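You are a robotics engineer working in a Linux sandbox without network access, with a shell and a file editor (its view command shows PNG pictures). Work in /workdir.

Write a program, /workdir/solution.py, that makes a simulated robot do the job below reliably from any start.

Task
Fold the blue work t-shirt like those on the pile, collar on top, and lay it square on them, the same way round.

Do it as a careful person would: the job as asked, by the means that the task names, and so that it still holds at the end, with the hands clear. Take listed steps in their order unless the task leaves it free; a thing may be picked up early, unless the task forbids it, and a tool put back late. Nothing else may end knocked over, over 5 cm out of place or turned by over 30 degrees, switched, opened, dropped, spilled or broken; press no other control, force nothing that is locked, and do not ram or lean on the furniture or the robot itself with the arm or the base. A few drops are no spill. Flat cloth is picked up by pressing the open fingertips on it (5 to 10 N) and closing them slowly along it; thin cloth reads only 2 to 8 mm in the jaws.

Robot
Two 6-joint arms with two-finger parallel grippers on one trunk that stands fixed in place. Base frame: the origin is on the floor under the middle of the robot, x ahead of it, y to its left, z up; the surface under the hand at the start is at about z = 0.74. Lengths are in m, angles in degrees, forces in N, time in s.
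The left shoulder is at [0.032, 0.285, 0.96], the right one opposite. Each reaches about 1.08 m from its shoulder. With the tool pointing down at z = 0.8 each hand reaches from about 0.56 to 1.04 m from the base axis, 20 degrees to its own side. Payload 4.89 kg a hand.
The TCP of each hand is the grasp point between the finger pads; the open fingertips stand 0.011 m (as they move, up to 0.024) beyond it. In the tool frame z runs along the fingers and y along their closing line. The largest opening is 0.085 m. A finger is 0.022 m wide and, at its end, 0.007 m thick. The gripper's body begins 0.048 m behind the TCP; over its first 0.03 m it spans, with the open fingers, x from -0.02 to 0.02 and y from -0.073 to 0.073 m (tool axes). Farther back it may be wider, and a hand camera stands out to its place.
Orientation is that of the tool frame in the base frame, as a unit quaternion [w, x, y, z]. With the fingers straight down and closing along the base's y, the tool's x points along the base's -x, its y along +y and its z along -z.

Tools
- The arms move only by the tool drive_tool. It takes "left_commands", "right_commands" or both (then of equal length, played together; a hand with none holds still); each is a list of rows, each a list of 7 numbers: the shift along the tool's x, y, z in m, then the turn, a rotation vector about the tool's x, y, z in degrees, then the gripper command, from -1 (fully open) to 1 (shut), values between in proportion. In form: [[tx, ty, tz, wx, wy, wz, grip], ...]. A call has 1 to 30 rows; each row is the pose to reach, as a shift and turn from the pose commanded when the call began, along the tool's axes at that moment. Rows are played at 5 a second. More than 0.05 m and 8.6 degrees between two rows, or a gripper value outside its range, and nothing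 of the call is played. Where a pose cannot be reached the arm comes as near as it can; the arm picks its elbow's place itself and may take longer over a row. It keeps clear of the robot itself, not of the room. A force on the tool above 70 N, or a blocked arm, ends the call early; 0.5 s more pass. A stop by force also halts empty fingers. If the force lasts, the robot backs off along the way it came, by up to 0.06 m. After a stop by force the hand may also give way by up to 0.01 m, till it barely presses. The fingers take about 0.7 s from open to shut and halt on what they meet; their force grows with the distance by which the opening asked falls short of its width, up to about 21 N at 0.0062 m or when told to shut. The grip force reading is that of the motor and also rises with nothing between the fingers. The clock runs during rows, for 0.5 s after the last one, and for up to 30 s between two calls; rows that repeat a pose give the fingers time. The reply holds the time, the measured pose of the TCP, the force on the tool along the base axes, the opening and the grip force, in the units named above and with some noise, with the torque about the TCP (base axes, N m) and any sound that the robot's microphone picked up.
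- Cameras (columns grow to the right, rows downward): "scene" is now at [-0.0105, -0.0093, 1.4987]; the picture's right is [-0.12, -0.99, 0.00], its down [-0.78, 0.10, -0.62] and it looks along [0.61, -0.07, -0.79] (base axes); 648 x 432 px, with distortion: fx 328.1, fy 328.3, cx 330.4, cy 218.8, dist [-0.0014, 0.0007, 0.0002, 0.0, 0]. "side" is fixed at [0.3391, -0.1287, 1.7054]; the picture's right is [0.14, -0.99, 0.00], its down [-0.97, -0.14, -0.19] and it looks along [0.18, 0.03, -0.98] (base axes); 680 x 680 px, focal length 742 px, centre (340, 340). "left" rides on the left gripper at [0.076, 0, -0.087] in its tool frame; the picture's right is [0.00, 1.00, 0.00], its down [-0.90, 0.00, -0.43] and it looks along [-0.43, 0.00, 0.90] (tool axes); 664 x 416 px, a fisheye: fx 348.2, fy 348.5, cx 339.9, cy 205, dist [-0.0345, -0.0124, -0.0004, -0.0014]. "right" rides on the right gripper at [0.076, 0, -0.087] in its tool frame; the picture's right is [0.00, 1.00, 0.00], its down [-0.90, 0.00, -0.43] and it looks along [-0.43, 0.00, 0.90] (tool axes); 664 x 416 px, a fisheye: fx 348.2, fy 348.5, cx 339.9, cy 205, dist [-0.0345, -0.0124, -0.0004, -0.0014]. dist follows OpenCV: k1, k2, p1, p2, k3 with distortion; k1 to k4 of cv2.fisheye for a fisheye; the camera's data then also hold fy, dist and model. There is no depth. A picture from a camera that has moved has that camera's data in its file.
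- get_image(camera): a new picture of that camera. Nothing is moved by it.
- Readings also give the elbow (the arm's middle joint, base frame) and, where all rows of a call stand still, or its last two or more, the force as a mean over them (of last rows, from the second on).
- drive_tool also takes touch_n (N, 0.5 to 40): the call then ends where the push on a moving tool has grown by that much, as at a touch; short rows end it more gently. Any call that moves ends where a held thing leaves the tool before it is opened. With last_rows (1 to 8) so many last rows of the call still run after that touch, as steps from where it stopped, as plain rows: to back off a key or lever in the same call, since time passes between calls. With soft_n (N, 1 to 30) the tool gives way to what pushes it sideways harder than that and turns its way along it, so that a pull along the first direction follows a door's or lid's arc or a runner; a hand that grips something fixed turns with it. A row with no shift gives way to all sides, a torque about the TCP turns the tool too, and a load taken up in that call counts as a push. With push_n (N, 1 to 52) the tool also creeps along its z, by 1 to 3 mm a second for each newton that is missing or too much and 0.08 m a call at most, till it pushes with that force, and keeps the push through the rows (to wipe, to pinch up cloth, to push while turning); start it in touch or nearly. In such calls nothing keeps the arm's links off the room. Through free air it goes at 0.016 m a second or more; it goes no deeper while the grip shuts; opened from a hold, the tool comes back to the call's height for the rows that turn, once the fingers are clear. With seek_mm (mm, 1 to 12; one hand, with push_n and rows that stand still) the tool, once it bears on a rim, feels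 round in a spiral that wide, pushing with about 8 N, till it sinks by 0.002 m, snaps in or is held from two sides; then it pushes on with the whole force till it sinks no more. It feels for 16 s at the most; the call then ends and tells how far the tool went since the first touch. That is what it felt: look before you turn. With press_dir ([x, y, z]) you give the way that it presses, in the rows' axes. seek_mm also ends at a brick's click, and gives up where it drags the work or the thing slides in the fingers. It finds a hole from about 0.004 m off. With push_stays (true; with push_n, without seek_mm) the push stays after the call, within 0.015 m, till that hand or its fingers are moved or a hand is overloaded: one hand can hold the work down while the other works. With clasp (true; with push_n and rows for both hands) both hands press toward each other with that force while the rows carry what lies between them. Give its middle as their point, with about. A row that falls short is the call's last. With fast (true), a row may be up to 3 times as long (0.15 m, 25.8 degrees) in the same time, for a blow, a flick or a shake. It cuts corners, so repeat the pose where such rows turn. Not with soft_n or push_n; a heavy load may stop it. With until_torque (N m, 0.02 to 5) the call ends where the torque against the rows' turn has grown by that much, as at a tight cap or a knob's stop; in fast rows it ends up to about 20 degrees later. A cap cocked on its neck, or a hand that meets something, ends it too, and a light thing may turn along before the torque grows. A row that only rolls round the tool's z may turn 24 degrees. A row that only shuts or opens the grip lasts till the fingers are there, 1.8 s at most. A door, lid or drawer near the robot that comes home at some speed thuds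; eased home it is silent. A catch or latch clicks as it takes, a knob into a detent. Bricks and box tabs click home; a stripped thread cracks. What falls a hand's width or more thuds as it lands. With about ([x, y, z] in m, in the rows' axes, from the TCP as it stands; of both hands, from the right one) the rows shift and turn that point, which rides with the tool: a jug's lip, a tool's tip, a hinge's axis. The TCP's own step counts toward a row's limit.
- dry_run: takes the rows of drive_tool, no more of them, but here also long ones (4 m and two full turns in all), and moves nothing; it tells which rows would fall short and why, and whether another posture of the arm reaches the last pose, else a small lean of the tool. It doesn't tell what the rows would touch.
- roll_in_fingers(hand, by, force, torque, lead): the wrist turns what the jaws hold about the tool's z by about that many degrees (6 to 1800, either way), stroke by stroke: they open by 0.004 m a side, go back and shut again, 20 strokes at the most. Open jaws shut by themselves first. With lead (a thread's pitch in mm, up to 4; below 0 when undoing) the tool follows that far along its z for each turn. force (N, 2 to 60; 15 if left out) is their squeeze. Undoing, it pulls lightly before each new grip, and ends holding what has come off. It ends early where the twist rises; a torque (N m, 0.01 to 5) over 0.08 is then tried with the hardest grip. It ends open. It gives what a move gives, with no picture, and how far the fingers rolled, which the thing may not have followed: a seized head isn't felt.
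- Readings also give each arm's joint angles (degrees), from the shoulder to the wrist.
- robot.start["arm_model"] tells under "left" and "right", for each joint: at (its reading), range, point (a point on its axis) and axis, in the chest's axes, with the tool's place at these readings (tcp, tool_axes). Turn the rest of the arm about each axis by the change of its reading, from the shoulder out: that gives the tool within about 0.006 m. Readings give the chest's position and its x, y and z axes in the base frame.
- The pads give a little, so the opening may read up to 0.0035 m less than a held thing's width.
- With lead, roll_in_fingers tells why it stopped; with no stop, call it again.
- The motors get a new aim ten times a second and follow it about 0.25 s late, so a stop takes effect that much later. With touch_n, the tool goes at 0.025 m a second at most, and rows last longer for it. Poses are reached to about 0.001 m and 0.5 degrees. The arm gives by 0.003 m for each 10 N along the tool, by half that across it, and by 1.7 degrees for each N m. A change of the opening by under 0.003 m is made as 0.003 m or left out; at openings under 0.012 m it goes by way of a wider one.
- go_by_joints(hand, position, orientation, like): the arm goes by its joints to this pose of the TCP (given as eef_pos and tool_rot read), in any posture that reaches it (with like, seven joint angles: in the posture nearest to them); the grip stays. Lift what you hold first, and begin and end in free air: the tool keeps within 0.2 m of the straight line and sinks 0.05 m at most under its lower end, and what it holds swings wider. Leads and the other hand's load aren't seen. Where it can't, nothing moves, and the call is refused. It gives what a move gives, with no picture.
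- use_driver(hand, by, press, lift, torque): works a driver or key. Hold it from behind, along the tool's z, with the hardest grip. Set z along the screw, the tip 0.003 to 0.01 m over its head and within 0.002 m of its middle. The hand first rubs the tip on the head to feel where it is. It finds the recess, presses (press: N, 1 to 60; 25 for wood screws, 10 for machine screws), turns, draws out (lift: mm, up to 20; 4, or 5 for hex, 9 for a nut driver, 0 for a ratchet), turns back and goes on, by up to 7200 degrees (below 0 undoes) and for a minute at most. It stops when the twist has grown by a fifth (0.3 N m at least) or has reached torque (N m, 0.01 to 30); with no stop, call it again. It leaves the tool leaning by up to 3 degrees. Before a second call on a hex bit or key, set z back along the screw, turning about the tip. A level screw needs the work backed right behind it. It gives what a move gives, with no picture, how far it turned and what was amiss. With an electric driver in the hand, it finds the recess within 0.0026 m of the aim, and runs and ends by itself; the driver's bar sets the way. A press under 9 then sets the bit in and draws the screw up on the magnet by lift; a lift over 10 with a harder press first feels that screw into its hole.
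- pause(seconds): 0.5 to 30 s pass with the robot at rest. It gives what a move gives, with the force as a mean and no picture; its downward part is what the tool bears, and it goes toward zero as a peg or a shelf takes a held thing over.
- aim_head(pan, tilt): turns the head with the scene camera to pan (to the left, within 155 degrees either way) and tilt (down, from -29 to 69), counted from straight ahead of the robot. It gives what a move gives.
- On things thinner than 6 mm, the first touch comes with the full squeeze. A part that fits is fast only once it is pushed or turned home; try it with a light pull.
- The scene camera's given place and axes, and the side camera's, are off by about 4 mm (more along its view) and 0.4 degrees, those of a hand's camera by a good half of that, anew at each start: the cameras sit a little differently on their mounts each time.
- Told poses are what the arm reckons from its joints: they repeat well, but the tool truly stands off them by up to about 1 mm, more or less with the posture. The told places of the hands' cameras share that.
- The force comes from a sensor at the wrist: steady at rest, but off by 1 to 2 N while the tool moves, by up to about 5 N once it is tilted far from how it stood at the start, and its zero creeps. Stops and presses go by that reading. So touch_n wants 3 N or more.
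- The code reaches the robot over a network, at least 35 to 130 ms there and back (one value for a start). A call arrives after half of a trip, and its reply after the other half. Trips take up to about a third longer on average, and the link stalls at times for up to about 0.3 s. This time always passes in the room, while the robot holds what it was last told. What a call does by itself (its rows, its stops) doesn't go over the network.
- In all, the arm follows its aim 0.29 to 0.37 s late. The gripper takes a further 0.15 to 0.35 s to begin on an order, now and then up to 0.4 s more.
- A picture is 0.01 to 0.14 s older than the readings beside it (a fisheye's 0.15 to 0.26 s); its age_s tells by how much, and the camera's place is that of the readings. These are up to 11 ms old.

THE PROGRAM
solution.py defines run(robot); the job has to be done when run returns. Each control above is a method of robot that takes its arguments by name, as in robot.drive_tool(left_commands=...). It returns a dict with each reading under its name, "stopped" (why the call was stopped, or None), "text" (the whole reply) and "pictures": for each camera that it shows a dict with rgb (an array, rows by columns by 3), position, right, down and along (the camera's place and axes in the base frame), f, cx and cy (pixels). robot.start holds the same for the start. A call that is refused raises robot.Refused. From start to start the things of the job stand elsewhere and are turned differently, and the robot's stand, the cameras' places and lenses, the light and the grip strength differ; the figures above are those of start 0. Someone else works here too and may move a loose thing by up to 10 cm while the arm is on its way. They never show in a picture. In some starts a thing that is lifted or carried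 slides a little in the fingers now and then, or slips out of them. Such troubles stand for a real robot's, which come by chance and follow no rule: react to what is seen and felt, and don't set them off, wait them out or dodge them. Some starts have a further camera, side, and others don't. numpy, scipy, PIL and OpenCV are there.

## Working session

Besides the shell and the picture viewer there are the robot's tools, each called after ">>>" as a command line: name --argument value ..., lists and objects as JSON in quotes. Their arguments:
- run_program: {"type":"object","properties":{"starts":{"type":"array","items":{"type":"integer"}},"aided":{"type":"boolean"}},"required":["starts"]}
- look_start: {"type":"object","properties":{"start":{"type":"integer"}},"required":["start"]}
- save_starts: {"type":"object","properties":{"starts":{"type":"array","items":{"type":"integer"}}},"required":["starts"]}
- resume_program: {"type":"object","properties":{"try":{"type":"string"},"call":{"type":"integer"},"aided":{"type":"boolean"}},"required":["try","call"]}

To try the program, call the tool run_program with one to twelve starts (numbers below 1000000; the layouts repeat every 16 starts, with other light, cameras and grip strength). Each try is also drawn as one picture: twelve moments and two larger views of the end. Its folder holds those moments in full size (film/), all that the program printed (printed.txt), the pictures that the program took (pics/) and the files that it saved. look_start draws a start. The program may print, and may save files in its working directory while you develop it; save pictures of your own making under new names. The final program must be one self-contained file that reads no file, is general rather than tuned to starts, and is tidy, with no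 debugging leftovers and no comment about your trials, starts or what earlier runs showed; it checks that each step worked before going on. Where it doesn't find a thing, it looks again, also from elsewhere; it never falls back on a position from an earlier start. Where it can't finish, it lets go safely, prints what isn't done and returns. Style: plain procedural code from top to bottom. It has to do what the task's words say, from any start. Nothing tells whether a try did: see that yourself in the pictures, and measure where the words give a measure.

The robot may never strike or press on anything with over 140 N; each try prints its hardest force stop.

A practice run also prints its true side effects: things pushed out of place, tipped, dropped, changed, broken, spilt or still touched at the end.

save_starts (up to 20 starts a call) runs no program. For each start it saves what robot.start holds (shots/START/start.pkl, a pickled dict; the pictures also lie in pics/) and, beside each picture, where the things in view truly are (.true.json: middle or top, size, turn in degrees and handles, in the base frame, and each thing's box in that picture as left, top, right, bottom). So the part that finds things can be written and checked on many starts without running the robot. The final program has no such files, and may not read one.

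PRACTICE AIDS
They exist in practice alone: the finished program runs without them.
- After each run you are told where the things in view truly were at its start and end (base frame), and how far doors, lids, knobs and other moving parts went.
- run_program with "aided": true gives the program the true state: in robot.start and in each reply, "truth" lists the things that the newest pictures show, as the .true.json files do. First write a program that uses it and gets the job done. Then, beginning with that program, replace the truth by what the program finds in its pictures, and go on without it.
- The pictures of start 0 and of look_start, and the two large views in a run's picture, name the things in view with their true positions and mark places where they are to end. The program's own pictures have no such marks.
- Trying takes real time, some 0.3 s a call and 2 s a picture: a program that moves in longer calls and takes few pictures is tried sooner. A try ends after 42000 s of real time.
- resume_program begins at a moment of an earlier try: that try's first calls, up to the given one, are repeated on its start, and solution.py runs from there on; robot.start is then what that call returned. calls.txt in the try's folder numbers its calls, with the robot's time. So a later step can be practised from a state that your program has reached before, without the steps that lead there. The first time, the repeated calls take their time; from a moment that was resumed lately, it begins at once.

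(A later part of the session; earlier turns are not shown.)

View /workdir/v/m0.png

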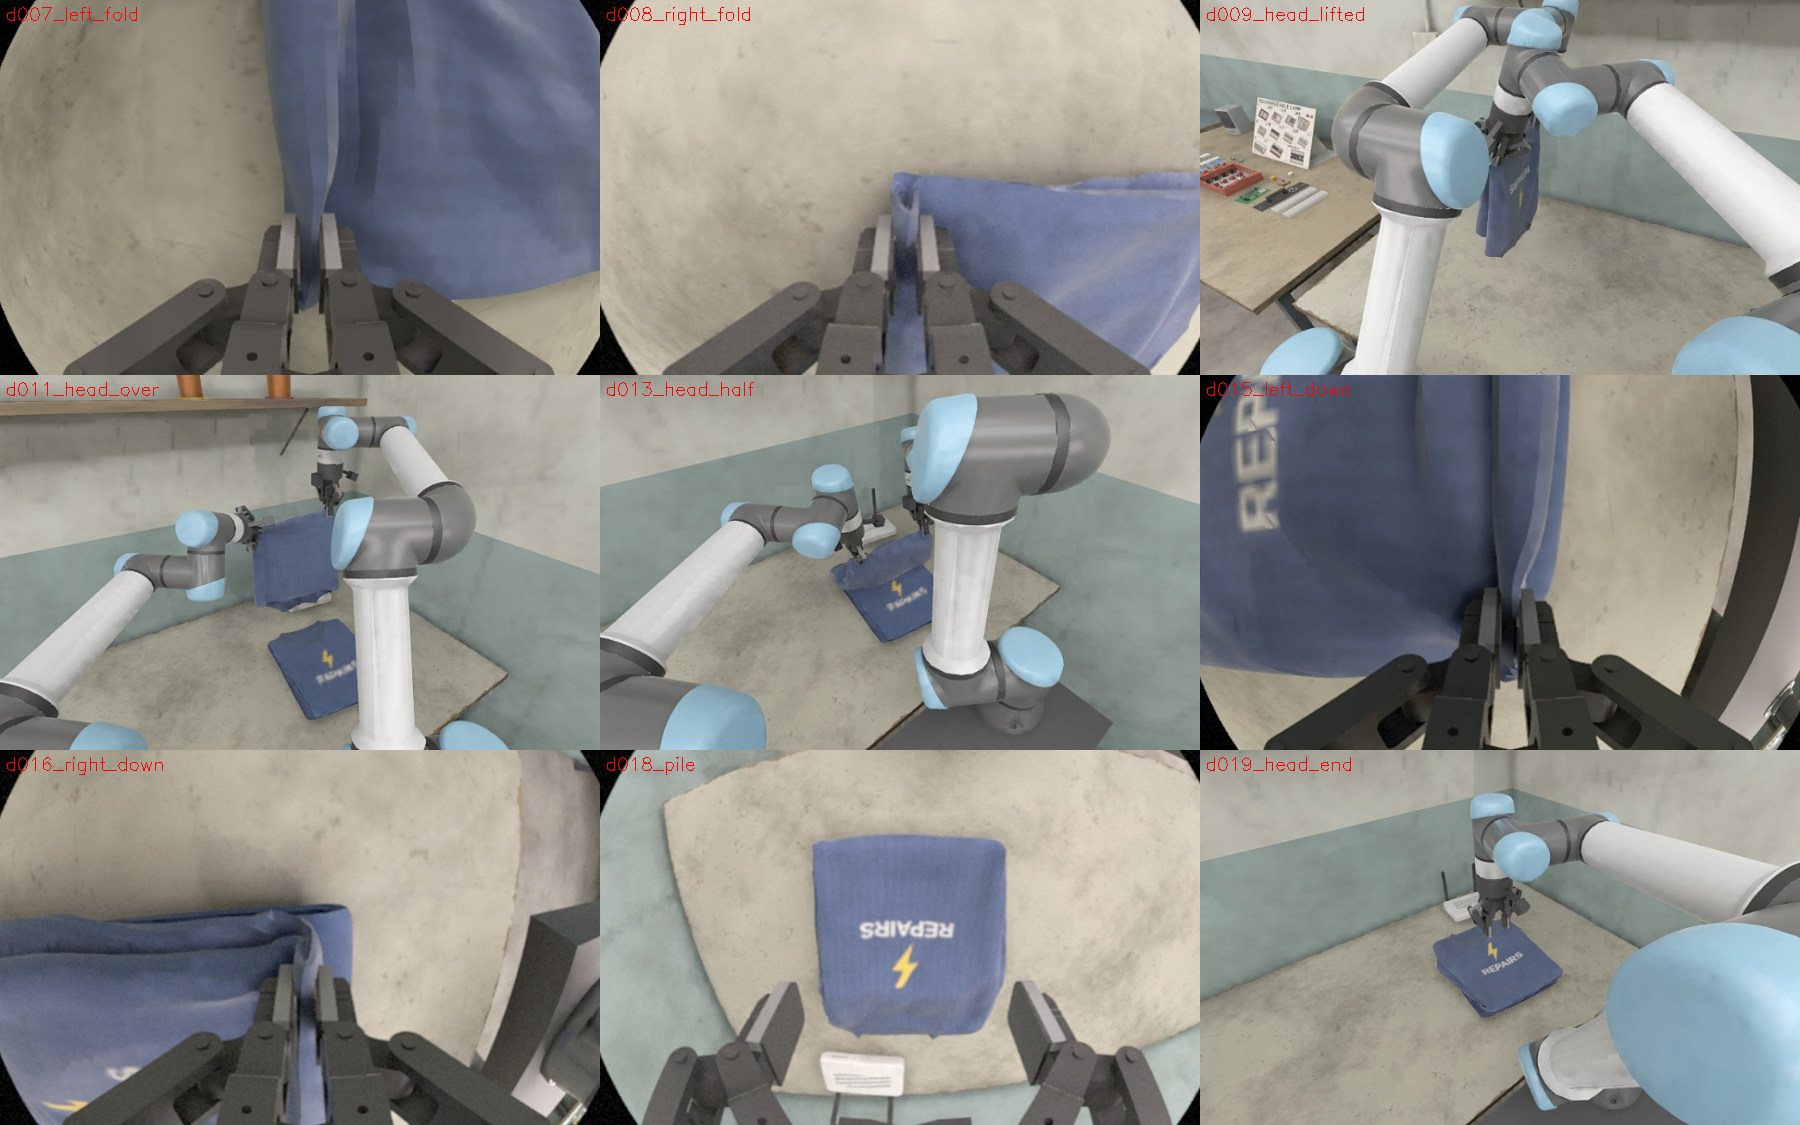

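```bash
cd /workdir && ls && ls dev old && wc -l dev/*.py && cat build.py
```

```text
allmock.sh
build.py
cal.py
cam.py
crop.py
dev
ed.py
final.py
geo.py
geo2.py
geo3.py
geo4.py
geo5.py
holds.py
laid.py
laid2.py
laid3.py
mock.py
mont.py
old
pics
piles.py
real.py
runs
seq.py
shots
sides.py
sim
solution.py
start0
story.py
t1.py
t10.py
t11.py
t12.py
t13.py
t14.py
t15.py
t16.py
t17.py
t18.py
t19.py
t2.py
t20.py
t21.py
t22.py
t23.py
t24.py
t25.py
t26.py
t27.py
t3.py
t4.py
t5.py
t6.py
t7.py
t8.py
t9.py
tops.py
v
zoom.py
dev:
core.py
e1.py
e2.py
e3.py
e4.py
e5.py
e6.py
e7.py
e8.py
e9.py
exp.py
fold.py
grip.py
lib.py
res.py
shape.py
spread.py
survey.py

old:
core.py
dev014
dev015
dev019
dev020
dev021
dev022
dev024
dev025
dev026
fold.py
fold_P.py
grip.py
shape.py
solution_014.py
solution_015.py
spread.py
spread_013.py
survey.py
   462 dev/core.py
     9 dev/e1.py
    17 dev/e2.py
    19 dev/e3.py
    32 dev/e4.py
    33 dev/e5.py
    68 dev/e6.py
   204 dev/e7.py
    45 dev/e8.py
    37 dev/e9.py
   100 dev/exp.py
   378 dev/fold.py
   162 dev/grip.py
   357 dev/lib.py
     7 dev/res.py
   102 dev/shape.py
   286 dev/spread.py
    74 dev/survey.py
  2392 total
import sys,ast,builtins,symtable
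src=''.join(open('dev/'+f+'.py').read() for f in sys.argv[1:])
open('solution.py','w').write(src)
top=symtable.symtable(src,'solution.py','exec')
known={s.get_name() for s in top.get_symbols() if s.is_assigned() or s.is_imported() or s.is_namespace()}|set(dir(builtins))
used=set()
def walk(t):
    for s in t.get_symbols():
        if s.is_global() and s.is_referenced():
            used.add(s.get_name())
            if s.get_name() not in known: print('UNDEFINED',s.get_name(),'in',t.get_name())
    for c in t.get_children(): walk(c)
walk(top)
print('unused:',sorted(n for n in known-set(dir(builtins))-used-{'run'}))
```

```bash
cd /workdir && cat dev/fold.py
```

```text
# ---------------------------------------------------------------- folding

def in_hand():
    """Where the fingertips are over the bench, and how the tools are turned."""
    return {h: fingertips(h)[:2] for h in HANDS}, {h: pose(h)[1] for h in HANDS}


def set_free(way, width, sweep, sink=0.0, floor=TABLE):
    """Open the fingers so that those behind stay in place, sweep the cloth's end open along the way, sinking a little, and rise."""
    tips, turns = {h: fingertips(h) for h in HANDS}, in_hand()[1]
    for sweep in sweep * np.array([1, 0.85, 0.7, 0.5]):
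        ends = carrying({h: tips[h] + at(way * (width / 2 + sweep), 0) for h in HANDS}, turns, way, 0, floor, {h: pose(h) for h in HANDS})
        if ends:
            break
    else:
        raise Trouble("there is no room to let go")
    note("sweep", sweep, *[f"{h} {turns[h][:, 2].round(2)} {ends[h][1][:, 2].round(2)}" for h in HANDS])  #dbg

    def finger(h, R, opened, on, up):
        return tips[h] + at(way * (opened / 2 + on), up + opened / 2 * abs(R[2, 1])) - R[:, 2] * fingertip(opened), R, opened

    move({h: [finger(h, turns[h], s * width, 0, 0) for s in (0.5, 1, 1)] + [finger(h, ends[h][1], width, sweep, up) for up in (-sink, 0.012, 0.05)]
          for h in HANDS}, step=0.015)


def strip_x():
    return max(S["bench"]["front"] + FOLDED_WIDTH / 2 + 0.025, 0.61)


def long_edge(pic, fit, side):
    """The far (1) or near (-1) edge of the shirt."""
    toward = heading(fit[2])
    return edge_line(edge_scan(pic, placed(between([0.06 * side, 0.08], [0.06 * side, 0.6], 40), fit), side * leftward(toward), TABLE + 0.006), toward)


def fold_near_side(fit, corner, tip, far):
    """Draw the shirt nearer by its sleeve and hem corner and fold them over onto the back; returns the strip's fit."""
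    inward = heading(fit[2] + 90)
    if not take_hold({"left": (tip, inward, 0.04), "right": (corner, heading(fit[2] + 135), 0.04)}, 15, S["near width"], S["near inset"], {h: inward for h in HANDS}):
        raise Trouble("the near side could not be taken")
    starts, turns = in_hand()
    flap = {h: (crossing(far, (starts[h], inward)) - starts[h]) @ inward - S["width"] for h in HANDS}
    pull = max(placed([0, 0.3], fit)[0] - strip_x(), 0.03)
    starts = {h: starts[h] - inward * pull + leftward(inward) * OUT[h] * 0.006 for h in HANDS}
    carry([({h: at(starts[h] + inward * pull * s, TABLE + 0.012) for h in HANDS}, turns, inward) for s in (0.9, 0.0)], 0.03)
    fit = np.array([*(fit[:2] - inward * pull), fit[2]])
    middle = at(placed([0, 0.3], fit), TABLE)
    pic = head_picture(middle)
    far, toward = long_edge(pic, fit, 1)
    inward = leftward(toward)
    note("far fold", far, bearing(toward), "fit", fit, "flap", *flap.values())  #dbg
    topview("pulled", pic, lines=[[far - toward * 0.3, far + toward * 0.3]])  #dbg

    def swung(angle, short, up):
        tips = {h: at(starts[h] + inward * (flap[h] * (1 - np.cos(np.radians(angle))) - short[h]),
                      TABLE + up + S["near arc"] * flap[h] * np.sin(np.radians(angle))) for h in HANDS}
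        return tips, turns, inward, S["near tip"] * angle / 180

    short = {"left": 0.05, "right": 0.035}
    carry([swung(a, {h: short[h] * a / 180 for h in HANDS}, 0.012 + 0.01 * a / 180) for a in (40, 75, 110, 145, 180)], 0.03)
    pic = head_picture(middle)
    near = long_edge(pic, fit, -1)
    for h in HANDS:
        short[h] -= np.clip(2 * ((far - crossing(near, (starts[h], inward))) @ inward - S["width"]), 0, 0.06)
    note("near fold", near[0], bearing(near[1]), "short", *short.values())  #dbg
    topview("rolled", pic, lines=[[far - toward * 0.3, far + toward * 0.3], [near[0] - near[1] * 0.3, near[0] + near[1] * 0.3]])  #dbg
    carry([swung(180, short, 0.015)], 0.02)
    set_free(inward, 0.03, S["near sweep"])
    return np.array([*(far - inward * S["width"] / 2 + toward * ((fit[:2] - far) @ toward)), bearing(toward)])


def inspect_strip(guess):
    """The fit and the length of the shirt with its sides folded in."""
    pics = look_along(guess, {"left": [0, 0.16], "right": [0, 0.65]}, 0.085)
    topview("strip", pics["right"], other=pics["left"])  #dbg
    toward, outward = heading(guess[2]), leftward(heading(guess[2]))
    edges = {}
    for side in (1, -1):
        edges[side] = np.concatenate([edge_scan(pics[h], placed(between([0.03 * side, a], [0.03 * side, b], 16), guess), side * outward)
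                                      for h, a, b in (("left", 0.07, 0.3), ("right", 0.44, 0.63))])
        note("strip side", side, [(round(float((p - guess[:2]) @ toward), 2), round(float((p - guess[:2]) @ outward), 3)) for p in edges[side][::3]])  #dbg
    lines = [edge_line(edges[side], toward) for side in (1, -1)]
    axis = ((lines[0][0] + lines[1][0]) / 2, unit(lines[0][1] + lines[1][1]))
    tops = edge_scan(pics["left"], placed(between([-0.11, 0.1], [0.11, 0.1], 45), guess), -toward)
    if len(tops) < 10:
        raise Trouble("the collar is not in sight")
    fit = np.array([*(axis[0] + axis[1] * np.percentile((tops - axis[0]) @ axis[1], 5)), bearing(axis[1])])
    length = np.linalg.norm(crossing(hem_line(pics["right"], fit, -0.09, 0.09), axis) - fit[:2])
    note("strip", fit, "length", length, "width", (lines[0][0] - lines[1][0]) @ outward)  #dbg
    halves = np.abs((np.concatenate(list(edges.values())) - fit[:2]) @ leftward(axis[1]))
    note("halves", np.percentile(halves, [0, 10, 50, 90, 100]))  #dbg
    if np.percentile(np.abs(halves - FOLDED_WIDTH / 2), 90) > S["strip tol"] or abs(length - LENGTH) > 0.035:
        raise Trouble("the sides do not lie folded in evenly")
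    return fit, length, [np.median((edges[side][-4:] - fit[:2]) @ leftward(axis[1])) for side in (1, -1)]


def hem_stations(fit, length, pull, starts):
    """The way of the hands that hold the hem: up, on by the pull, and over till they hover short of the shoulders."""
    way, start = -heading(fit[2]), (starts["left"] + starts["right"]) / 2
    part = length / 2 - 0.075
    path = [(0.0, 0.03)] + [(0.08 - on, 0.2) for on in np.linspace(min(pull, 0.08), pull, int(pull / 0.1) + 1)]
    path += [(part * (1 + along) - pull, up * part) for along, up in ((-0.3, 0.88), (0.2, 0.85), (0.5, 0.58), (0.7, 0.3))]
    return [({h: at(starts[h] + unit(starts[h] - start) * S["pull"] / 2 + way * along, TABLE + up) for h in HANDS},
             {h: down(fit[2] + 90) for h in HANDS}, way) for along, up in path]


def find_shoulders(guess, span):
    """The middle between the points of the shoulders' edge that lie so far apart, as the hands above them see it."""
    toward, found = heading(guess[2]), []
    for h in HANDS:
        pic, outward = picture(h), OUT[h] * leftward(toward)
        save(h + "_look", pic["rgb"][..., ::-1])  #dbg
        side = edge_scan(pic, placed(between([0.09 * OUT[h], 0.06], [0.09 * OUT[h], 0.12]), guess), outward, TABLE + 0.008, 0.09)
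        across = np.median((side - guess[:2]) @ outward) - (S["width"] - span) / 2 if len(side) else span / 2
        top = edge_scan(pic, placed(between([(across - 0.01) * OUT[h], 0.08], [(across + 0.01) * OUT[h], 0.08]), guess), -toward, reach=0.13)
        if len(top) < 3:
            raise Trouble("the shoulders are not in sight")
        found.append(np.median(top, 0))
    note("shoulders", *found, "guess", placed([0, top_edge(span / 2)], guess))  #dbg
    return np.mean(found, 0)


def lay_hem(guess, span):
    """Set the hem down short of the shoulders, open the fingers in front as far as those and gather them into the jaws as well."""
    way, width = -heading(guess[2]), 0.084

    def finger(xy, R, on, up, opened, lean):
        tilt = turned(np.cross(at(way, 0), UP), lean)
        return touching(xy + way * (on - width / 2), tilt @ R, opened, up) + tilt @ at(way * opened / 2, 0), tilt @ R, opened

    for path in ([(-0.03, 0.07, 0.0, 10), (-0.008, 0.045, 0.0, 20)], [(0.006, 0.017, 0.0, 20)]):
        middle = find_shoulders(guess, span)
        guess = np.array([*(middle + way * top_edge(span / 2)), guess[2]])
        targets = {h: (middle + way * (width / 2 - S["deep"]) - OUT[h] * leftward(way) * span / 2, way) for h in HANDS}
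        goals = grasp_turns(targets, 0, {h: way for h in HANDS}, {h: guess[2] + 90 for h in HANDS})
        if not goals or move({h: [finger(*goals[h], *step) for step in path] for h in HANDS}, 0.025, 1) or not both_hold():
            raise Trouble("the hem could not be set down")
    set_jaws(HANDS, 0.016)
    path = [(0.0, 0.017, s * width, 20) for s in (0.45, 0.72, 1, 1, 1)] + [(0.0, 0.01, width, 0), (0.0, 0.003, width, -3.5)]
    move({h: [finger(*goals[h], *step) for step in path] for h in HANDS}, 0.025)
    note("torques", *[S["now"].get(h + "_ft_torque") for h in HANDS], *[pose(h)[1][:, 2] for h in HANDS])  #dbg
    watch_hands("open")  #dbg
    path = [(0.0, up, s * width, lean) for s, up, lean in ((0.8, 0.003, -5), (0.6, 0.003, -6), (0.4, 0.003, -7), (0.2, 0.004, -7), (0, 0.005, -5), (0, 0.005, -5))]
    if play({h: [finger(*goals[h], *step) for step in path] for h in HANDS}) or max(opening(h) for h in HANDS) > 0.016:
        set_jaws(HANDS, 0.0)
    if not all(S["least"] < opening(h) < 0.02 for h in HANDS):
        raise Trouble("the shoulders could not be taken")


def fold_hem(fit, length, sides):
    """Lay the hem over the sleeves up to the shoulders and take both; returns the packet's lengths below and above the jaws."""
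    way = -heading(fit[2])
    ways, yaws = {h: way for h in HANDS}, {h: fit[2] + 90 for h in HANDS}
    pull = max(fit[1] - max(left_end(S["pile"]) + 0.4, 0.33), 0.0)
    targets = {h: (placed([side - OUT[h] * S["hem side"], length], fit), way, 0) for h, side in zip(HANDS, sides)}
    if not any(take_hold(targets, leeway, S["hem width"], S["hem width"] / 2, ways, yaws, S["least"] - 0.002) for leeway in (0, 30)):
        raise Trouble("the hem could not be taken")
    starts = in_hand()[0]
    span = np.linalg.norm(starts["left"] - starts["right"])
    note("hem pull", pull, *[f"{h} {pose(h)[1][:, 2].round(2)} {yaw_of(pose(h)[1]):.0f}" for h in HANDS])  #dbg
    carry(hem_stations(fit, length, pull, starts), 0.04)
    lay_hem(np.array([*(fit[:2] - way * pull), fit[2]]), span)
    above = S["deep"] + top_edge(span / 2)
    return (length - S["hem width"] - above) / 2 - 0.014, above - 0.023


def watch_hands(name):  #dbg
    for h in HANDS: save(h + "_" + name, picture(h)["rgb"][..., ::-1])  #dbg


def watch(name, point):  #dbg
    pic = head_picture(point)  #dbg
    save("head_" + name, pic["rgb"][..., ::-1])  #dbg
    if "side" in S["robot"].start["pictures"] or S.get("side"): save("side_" + name, S["robot"].get_image(camera="side")["pictures"]["side"]["rgb"][..., ::-1])  #dbg


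# ---------------------------------------------------------------- the pile

def above_pile(fit):
    travel({"right": (*spot("right", at(placed([0, -0.17], fit), PILE_TOP + 0.36), fit[2]), 0.085)}, 0.2)
    return picture("right")


def measure_pile(guess):
    """The pile's middle and the bearing of its collar end, from the right hand's camera above it."""
    fit = np.array(guess, float)
    for attempt in range(3):
        pic = above_pile(fit)
        axis = heading(fit[2])
        try:
            sides = [edge_line(edge_scan(pic, placed(between([0.04 * s, -0.1], [0.04 * s, 0.1]), fit), s * leftward(axis), PILE_TOP - 0.01, 0.24), axis) for s in (1, -1)]
            near = edge_line(edge_scan(pic, placed(between([-0.12, -0.08], [0.12, -0.08], 20), fit), -axis, PILE_TOP - 0.01, 0.24), leftward(axis))
        except Trouble as t:
            note("pile trouble", t)  #dbg
            fit[:2] -= 0.04 * axis
            continue
        axis = unit(sides[0][1] + sides[1][1] - leftward(near[1]))
        corners = [crossing(side, near) for side in sides]
        found = np.array([*(np.mean(corners, 0) + axis * FOLDED_LENGTH / 2), bearing(axis)])
        width = np.linalg.norm(corners[0] - corners[1])
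        note("pile seen", found, width, S.get("piletruth"))  #dbg
        if np.linalg.norm(found[:2] - fit[:2]) < 0.05 and abs(width - FOLDED_WIDTH) < 0.04:
            return found
        fit = found
    raise Trouble("the pile cannot be made out")


def slide_pile(goal, tilt):
    """Push the pile sideways to the goal with both open fingertips against its foot."""
    start = S["pile"]
    side = -np.sign((goal[:2] - start[:2]) @ leftward(heading(start[2])))

    def finger(fit, gap, up):
        R = down(fit[2] - 90 * side, tilt)
        return touching(placed([side * (FOLDED_WIDTH / 2 + 0.011 + gap), 0], fit), R, 0.08, up), R, 0.08

    travel({"right": finger(start, 0.035, 0.12)}, 0.2, 0)
    move({"right": [finger(start, 0.035, 0.06), finger(start, 0.035, 0.006), finger(start, 0.005, 0.006)] + [finger(start + (goal - start) * s, 0, 0.006) for s in (0.25, 0.5, 0.75, 1)]}, step=0.025)
    move({"right": [finger(goal, 0.03, 0.008), finger(goal, 0.04, 0.16)]})
    S["pile"] = measure_pile(goal)


def hanging_at(middle, height, angle, span, turns, floor=TABLE):
    """Poses that hold the packet's shoulders level about a middle, its collar end at this bearing; the turns are those for bearing 0."""
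    tips = {h: at(middle + OUT[h] * leftward(heading(angle)) * span / 2, height) for h in HANDS}
    return tips, {h: turned(UP, angle) @ turns[h] for h in HANDS}, heading(angle), S["last tip"], floor


def draping(pile, span, turns, hang, above):
    """Poses that let the hanging packet down on the pile, its fold as far out over the near edge as the packet is too short."""
    path = [(-0.012, hang + 0.03), (-0.012, hang - 0.02), (0.4 * hang, 0.75 * hang), (0.75 * hang, 0.4 * hang), (hang - 0.03, 0.05), (hang, S["last up"])]
    start = hang + above - 1.5 * FOLDED_LENGTH - 0.008 + S["on"]
    return [hanging_at(placed([0, start + along], pile), PILE_TOP + up, pile[2], span + S["pull"], turns, PILE_TOP) for along, up in path]


def shoulder_grasps(pile, along, span):
    """Places and turns for pinching the shoulders where they lie so far along the pile, or None."""
    back = {h: -heading(pile[2]) for h in HANDS}
    return grasp_turns({h: (placed([OUT[h] * span / 2, along], pile), back[h]) for h in HANDS}, 15, back, {h: pile[2] + 90 for h in HANDS})


def pile_in_reach(pile):
    """The nearest place to the left at which both hands can lay the shirt on the pile without leaning far."""
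    turns = {h: down(90) for h in HANDS}
    start = carrying(*hanging_at(np.array([0.55, -0.2]), TABLE + 0.3, -20, 0.23, turns))
    for shift in [0.0, *np.arange(0.04, 0.7, 0.03)]:
        for turn in sorted({0.0, *np.clip(np.array([5, 14, 22]) - pile[2], 0, 120 * shift)}):
            trial = pile + [-0.12 * shift * (pile[2] > 0), max(shift - 0.02, 0), turn]
            end = carrying(*hanging_at(placed([0, COLLAR_END], trial), PILE_TOP + 0.01, trial[2], 0.24, turns, PILE_TOP), start)
            if end and end["left"][1][2, 2] < -np.cos(np.radians(S["lean"])) and route(start, draping(trial + [0, 0, 3 * (shift > 0)], 0.23, turns, 0.25, 0.09)):
                return pile + [0, shift, turn]
    raise Trouble("the pile is out of reach")


def inspect_packet(hang):
    """Check that the packet hangs from the hands as a rectangle of the right size."""
    tips = [fingertips(h) for h in HANDS]
    top, side = np.mean(tips, 0), unit(tips[0] - tips[1])
    across, depth = np.meshgrid(np.arange(-0.22, 0.22, 0.002), np.arange(0.06, hang + 0.15, 0.002))
    pic = head_picture(top - UP * hang)
    save("hang", pic["rgb"][..., ::-1])  #dbg
    found = blobs(lookup(pic, top + across[..., None] * side - depth[..., None] * UP)[0], 3000)
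    if not found:
        raise Trouble("the cloth was lost on the way")
    fold = (depth * found[0]).max(0)[np.abs(across[0]) < 0.115]
    note("packet", across[found[0]].min(), across[found[0]].max(), "hang", hang, fold[::14])  #dbg


def lay_on_pile(angle, hang, above):
    """Lift the packet, whose fold lies at this bearing from the hands, and let it down on the pile with its other face up."""
    way = heading(angle)
    starts, turns = in_hand()
    start, span = (starts["left"] + starts["right"]) / 2, np.linalg.norm(starts["left"] - starts["right"])
    turns = {h: turned(UP, -angle) @ turns[h] for h in HANDS}

    def swing(*stations):
        return [hanging_at(np.array([x, y]), TABLE + up, turn, span + S["pull"], turns) for x, y, up, turn in stations]

    ways = draping(S["pile"], span, turns, hang, above)
    risen = [*(start + way * 0.6 * hang), hang + 0.07, angle]
    shown = [strip_x() - 0.04, max(left_end(S["pile"]) + 0.18, 0.05), hang + 0.2, 0.0]
    goal = [*np.mean(list(ways[0][0].values()), 0)[:2], hang + 0.07, S["pile"][2]]
    note("last grip", start, span, hang, above)  #dbg
    carry(swing([*start, 0.03, angle], [*(start + way * 0.25 * hang), 0.65 * hang, angle], *np.linspace(risen, shown, 7)), 0.04, 3)
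    inspect_packet(hang)
    carry(swing(*np.linspace(shown, goal, 5)[1:-1]) + ways[:1], 0.04, 3)
    S["stacked"] = True
    carry(ways[1:], 0.025)
    watch_hands("down")  #dbg
    watch("down", at(S["pile"], TABLE))  #dbg
    way = heading(S["pile"][2])
    top = (np.mean(list(in_hand()[0].values()), 0) - S["pile"][:2]) @ way + above + 0.01
    set_free(way, 0.035, above + 0.011, S["last sink"], PILE_TOP)
    watch_hands("swept")  #dbg
    return top


def draw_out(top):
    """Take the shoulders alone and draw them on to the pile's end; the hem stays below, so the fold rolls up to the near edge."""
    pile, way, width, span = S["pile"], heading(S["pile"][2]), 0.05, S["draw span"]

    def station(along, up):
        return hanging_at(placed([0, along], pile), PILE_TOP + up, pile[2], span, {h: turned(UP, -pile[2]) @ goals[h][1] for h in HANDS}, PILE_TOP)

    for bite in S["bite"] + np.array([0, 0.005, 0.01]):
        start = top - top_edge(span / 2) - bite
        goals = shoulder_grasps(pile, start + width / 2, span)
        if not goals:
            raise Trouble("a place is out of reach")
        note("draw", top, *[f"{h} {goals[h][1][:, 2].round(2)} {yaw_of(goals[h][1]):.0f}" for h in HANDS])  #dbg
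        pinch({h: goals[h] for h in HANDS if not holds(h)}, width, {h: -way for h in HANDS}, PILE_TOP - TABLE)
        watch_hands("again")  #dbg
        ways = route({h: pose(h) for h in HANDS}, [station(start - 0.003, 0.04)])
        if ways and not move(ways, 0.02) and both_hold():
            break
    else:
        raise Trouble("the shoulders could not be taken")
    end = top - top_edge(span / 2) - S["bite"] + FOLDED_LENGTH / 2 - top + S["on"] + 0.004
    stations = [station(*place) for place in ((start - 0.02, S["lift"]), (end - 0.015, S["lift"]), (end, 0.06), (end, 0.01))]
    carry(stations[:2], 0.03)  #dbg
    watch_hands("lifted")  #dbg
    stations = stations[2:]  #dbg
    carry(stations, 0.03)
    watch_hands("drawn")  #dbg
    set_free(way, 0.03, S["bite"] + 0.01, 0.003, PILE_TOP)
    watch_hands("done")  #dbg


def on_top(pic, across, along, z):
    """Places on the pile, across and along it from its middle, and what the picture shows there."""
    places = np.stack(np.meshgrid(across, along, indexing="ij"), -1)
    return places, *lookup(pic, level(placed(places, S["pile"]), z))


def top_view(z):
    """The places that the pile covers and those of the print on top of it."""
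    pic = above_pile(S["pile"])
    save("pile", pic["rgb"][..., ::-1])  #dbg
    places, cloth, seen, tone = on_top(pic, *[np.arange(-0.28, 0.28, 0.002)] * 2, z)
    found = blobs(cloth, 5000)
    if not found:
        raise Trouble("the pile is not in sight")
    return places[found[0]], places[print_on(found[0], seen, tone)]


def find_collar():
    """The place on the pile of the shirt's top, going by the seam round its collar."""
    travel({"right": (*spot("right", at(placed([0, 0.1], S["pile"]), PILE_TOP + 0.16), S["pile"][2]), 0.085)}, 0.16, 2)
    pic = picture("right")
    save("collar", pic["rgb"][..., ::-1])  #dbg
    places, cloth, seen, tone = on_top(pic, np.arange(-0.13, 0.13, 0.001), np.arange(-0.02, 0.2, 0.001), PILE_TOP + 0.01)
    plain = ~grown(~cloth | print_on(cloth, seen, tone), 7)
    if plain.mean() < 0.3:
        raise Trouble("the pile is not in sight")
    light = tone[..., 0] + tone[..., 2] / 2
    lines = cv2.GaussianBlur(light, (0, 0), 2.5) - light
    lines = np.float32(np.clip(lines / (2 * np.median(np.abs(lines[plain]))), -1, 1) * plain)
    arcs = [cv2.ellipse(np.zeros((201, 201), np.float32), (210, 100), (110, half), 0, 115, 245, 1) for half in (80, 85, 90, 95, 100)]
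    match = np.max([cv2.filter2D(lines, -1, arc / arc.sum(), borderType=cv2.BORDER_CONSTANT) for arc in arcs], 0)
    top = places[np.unravel_index(match.argmax(), match.shape)] + [0, COLLAR_DEPTH]
    note("collar", top, match.max())  #dbg
    if match.max() < 0.45:
        raise Trouble("the collar does not lie open on top")
    return top


def inspect_stack(before):
    """Check that nothing juts out over the pile and that the collar and the print lie where those of the shirt below did."""
    cloth, light = top_view(PILE_TOP + 0.012)
    jut = (np.abs(cloth).max(0) - [FOLDED_WIDTH / 2, FOLDED_LENGTH / 2]).max()
    note("stack", cloth.min(0), cloth.max(0), "print", len(light), len(before), np.median(light, 0) if len(light) else 0, np.median(before, 0))  #dbg
    if np.abs(find_collar() - [0, COLLAR_END]).max() > 0.02:
        raise Trouble("the collar does not lie over that of the shirt below")
    if jut > S["jut tol"] or len(light) < 0.6 * len(before) or np.abs(np.median(light, 0) - np.median(before, 0)).max() > S["jut tol"]:
        raise Trouble("the shirt does not lie square on the pile")
```

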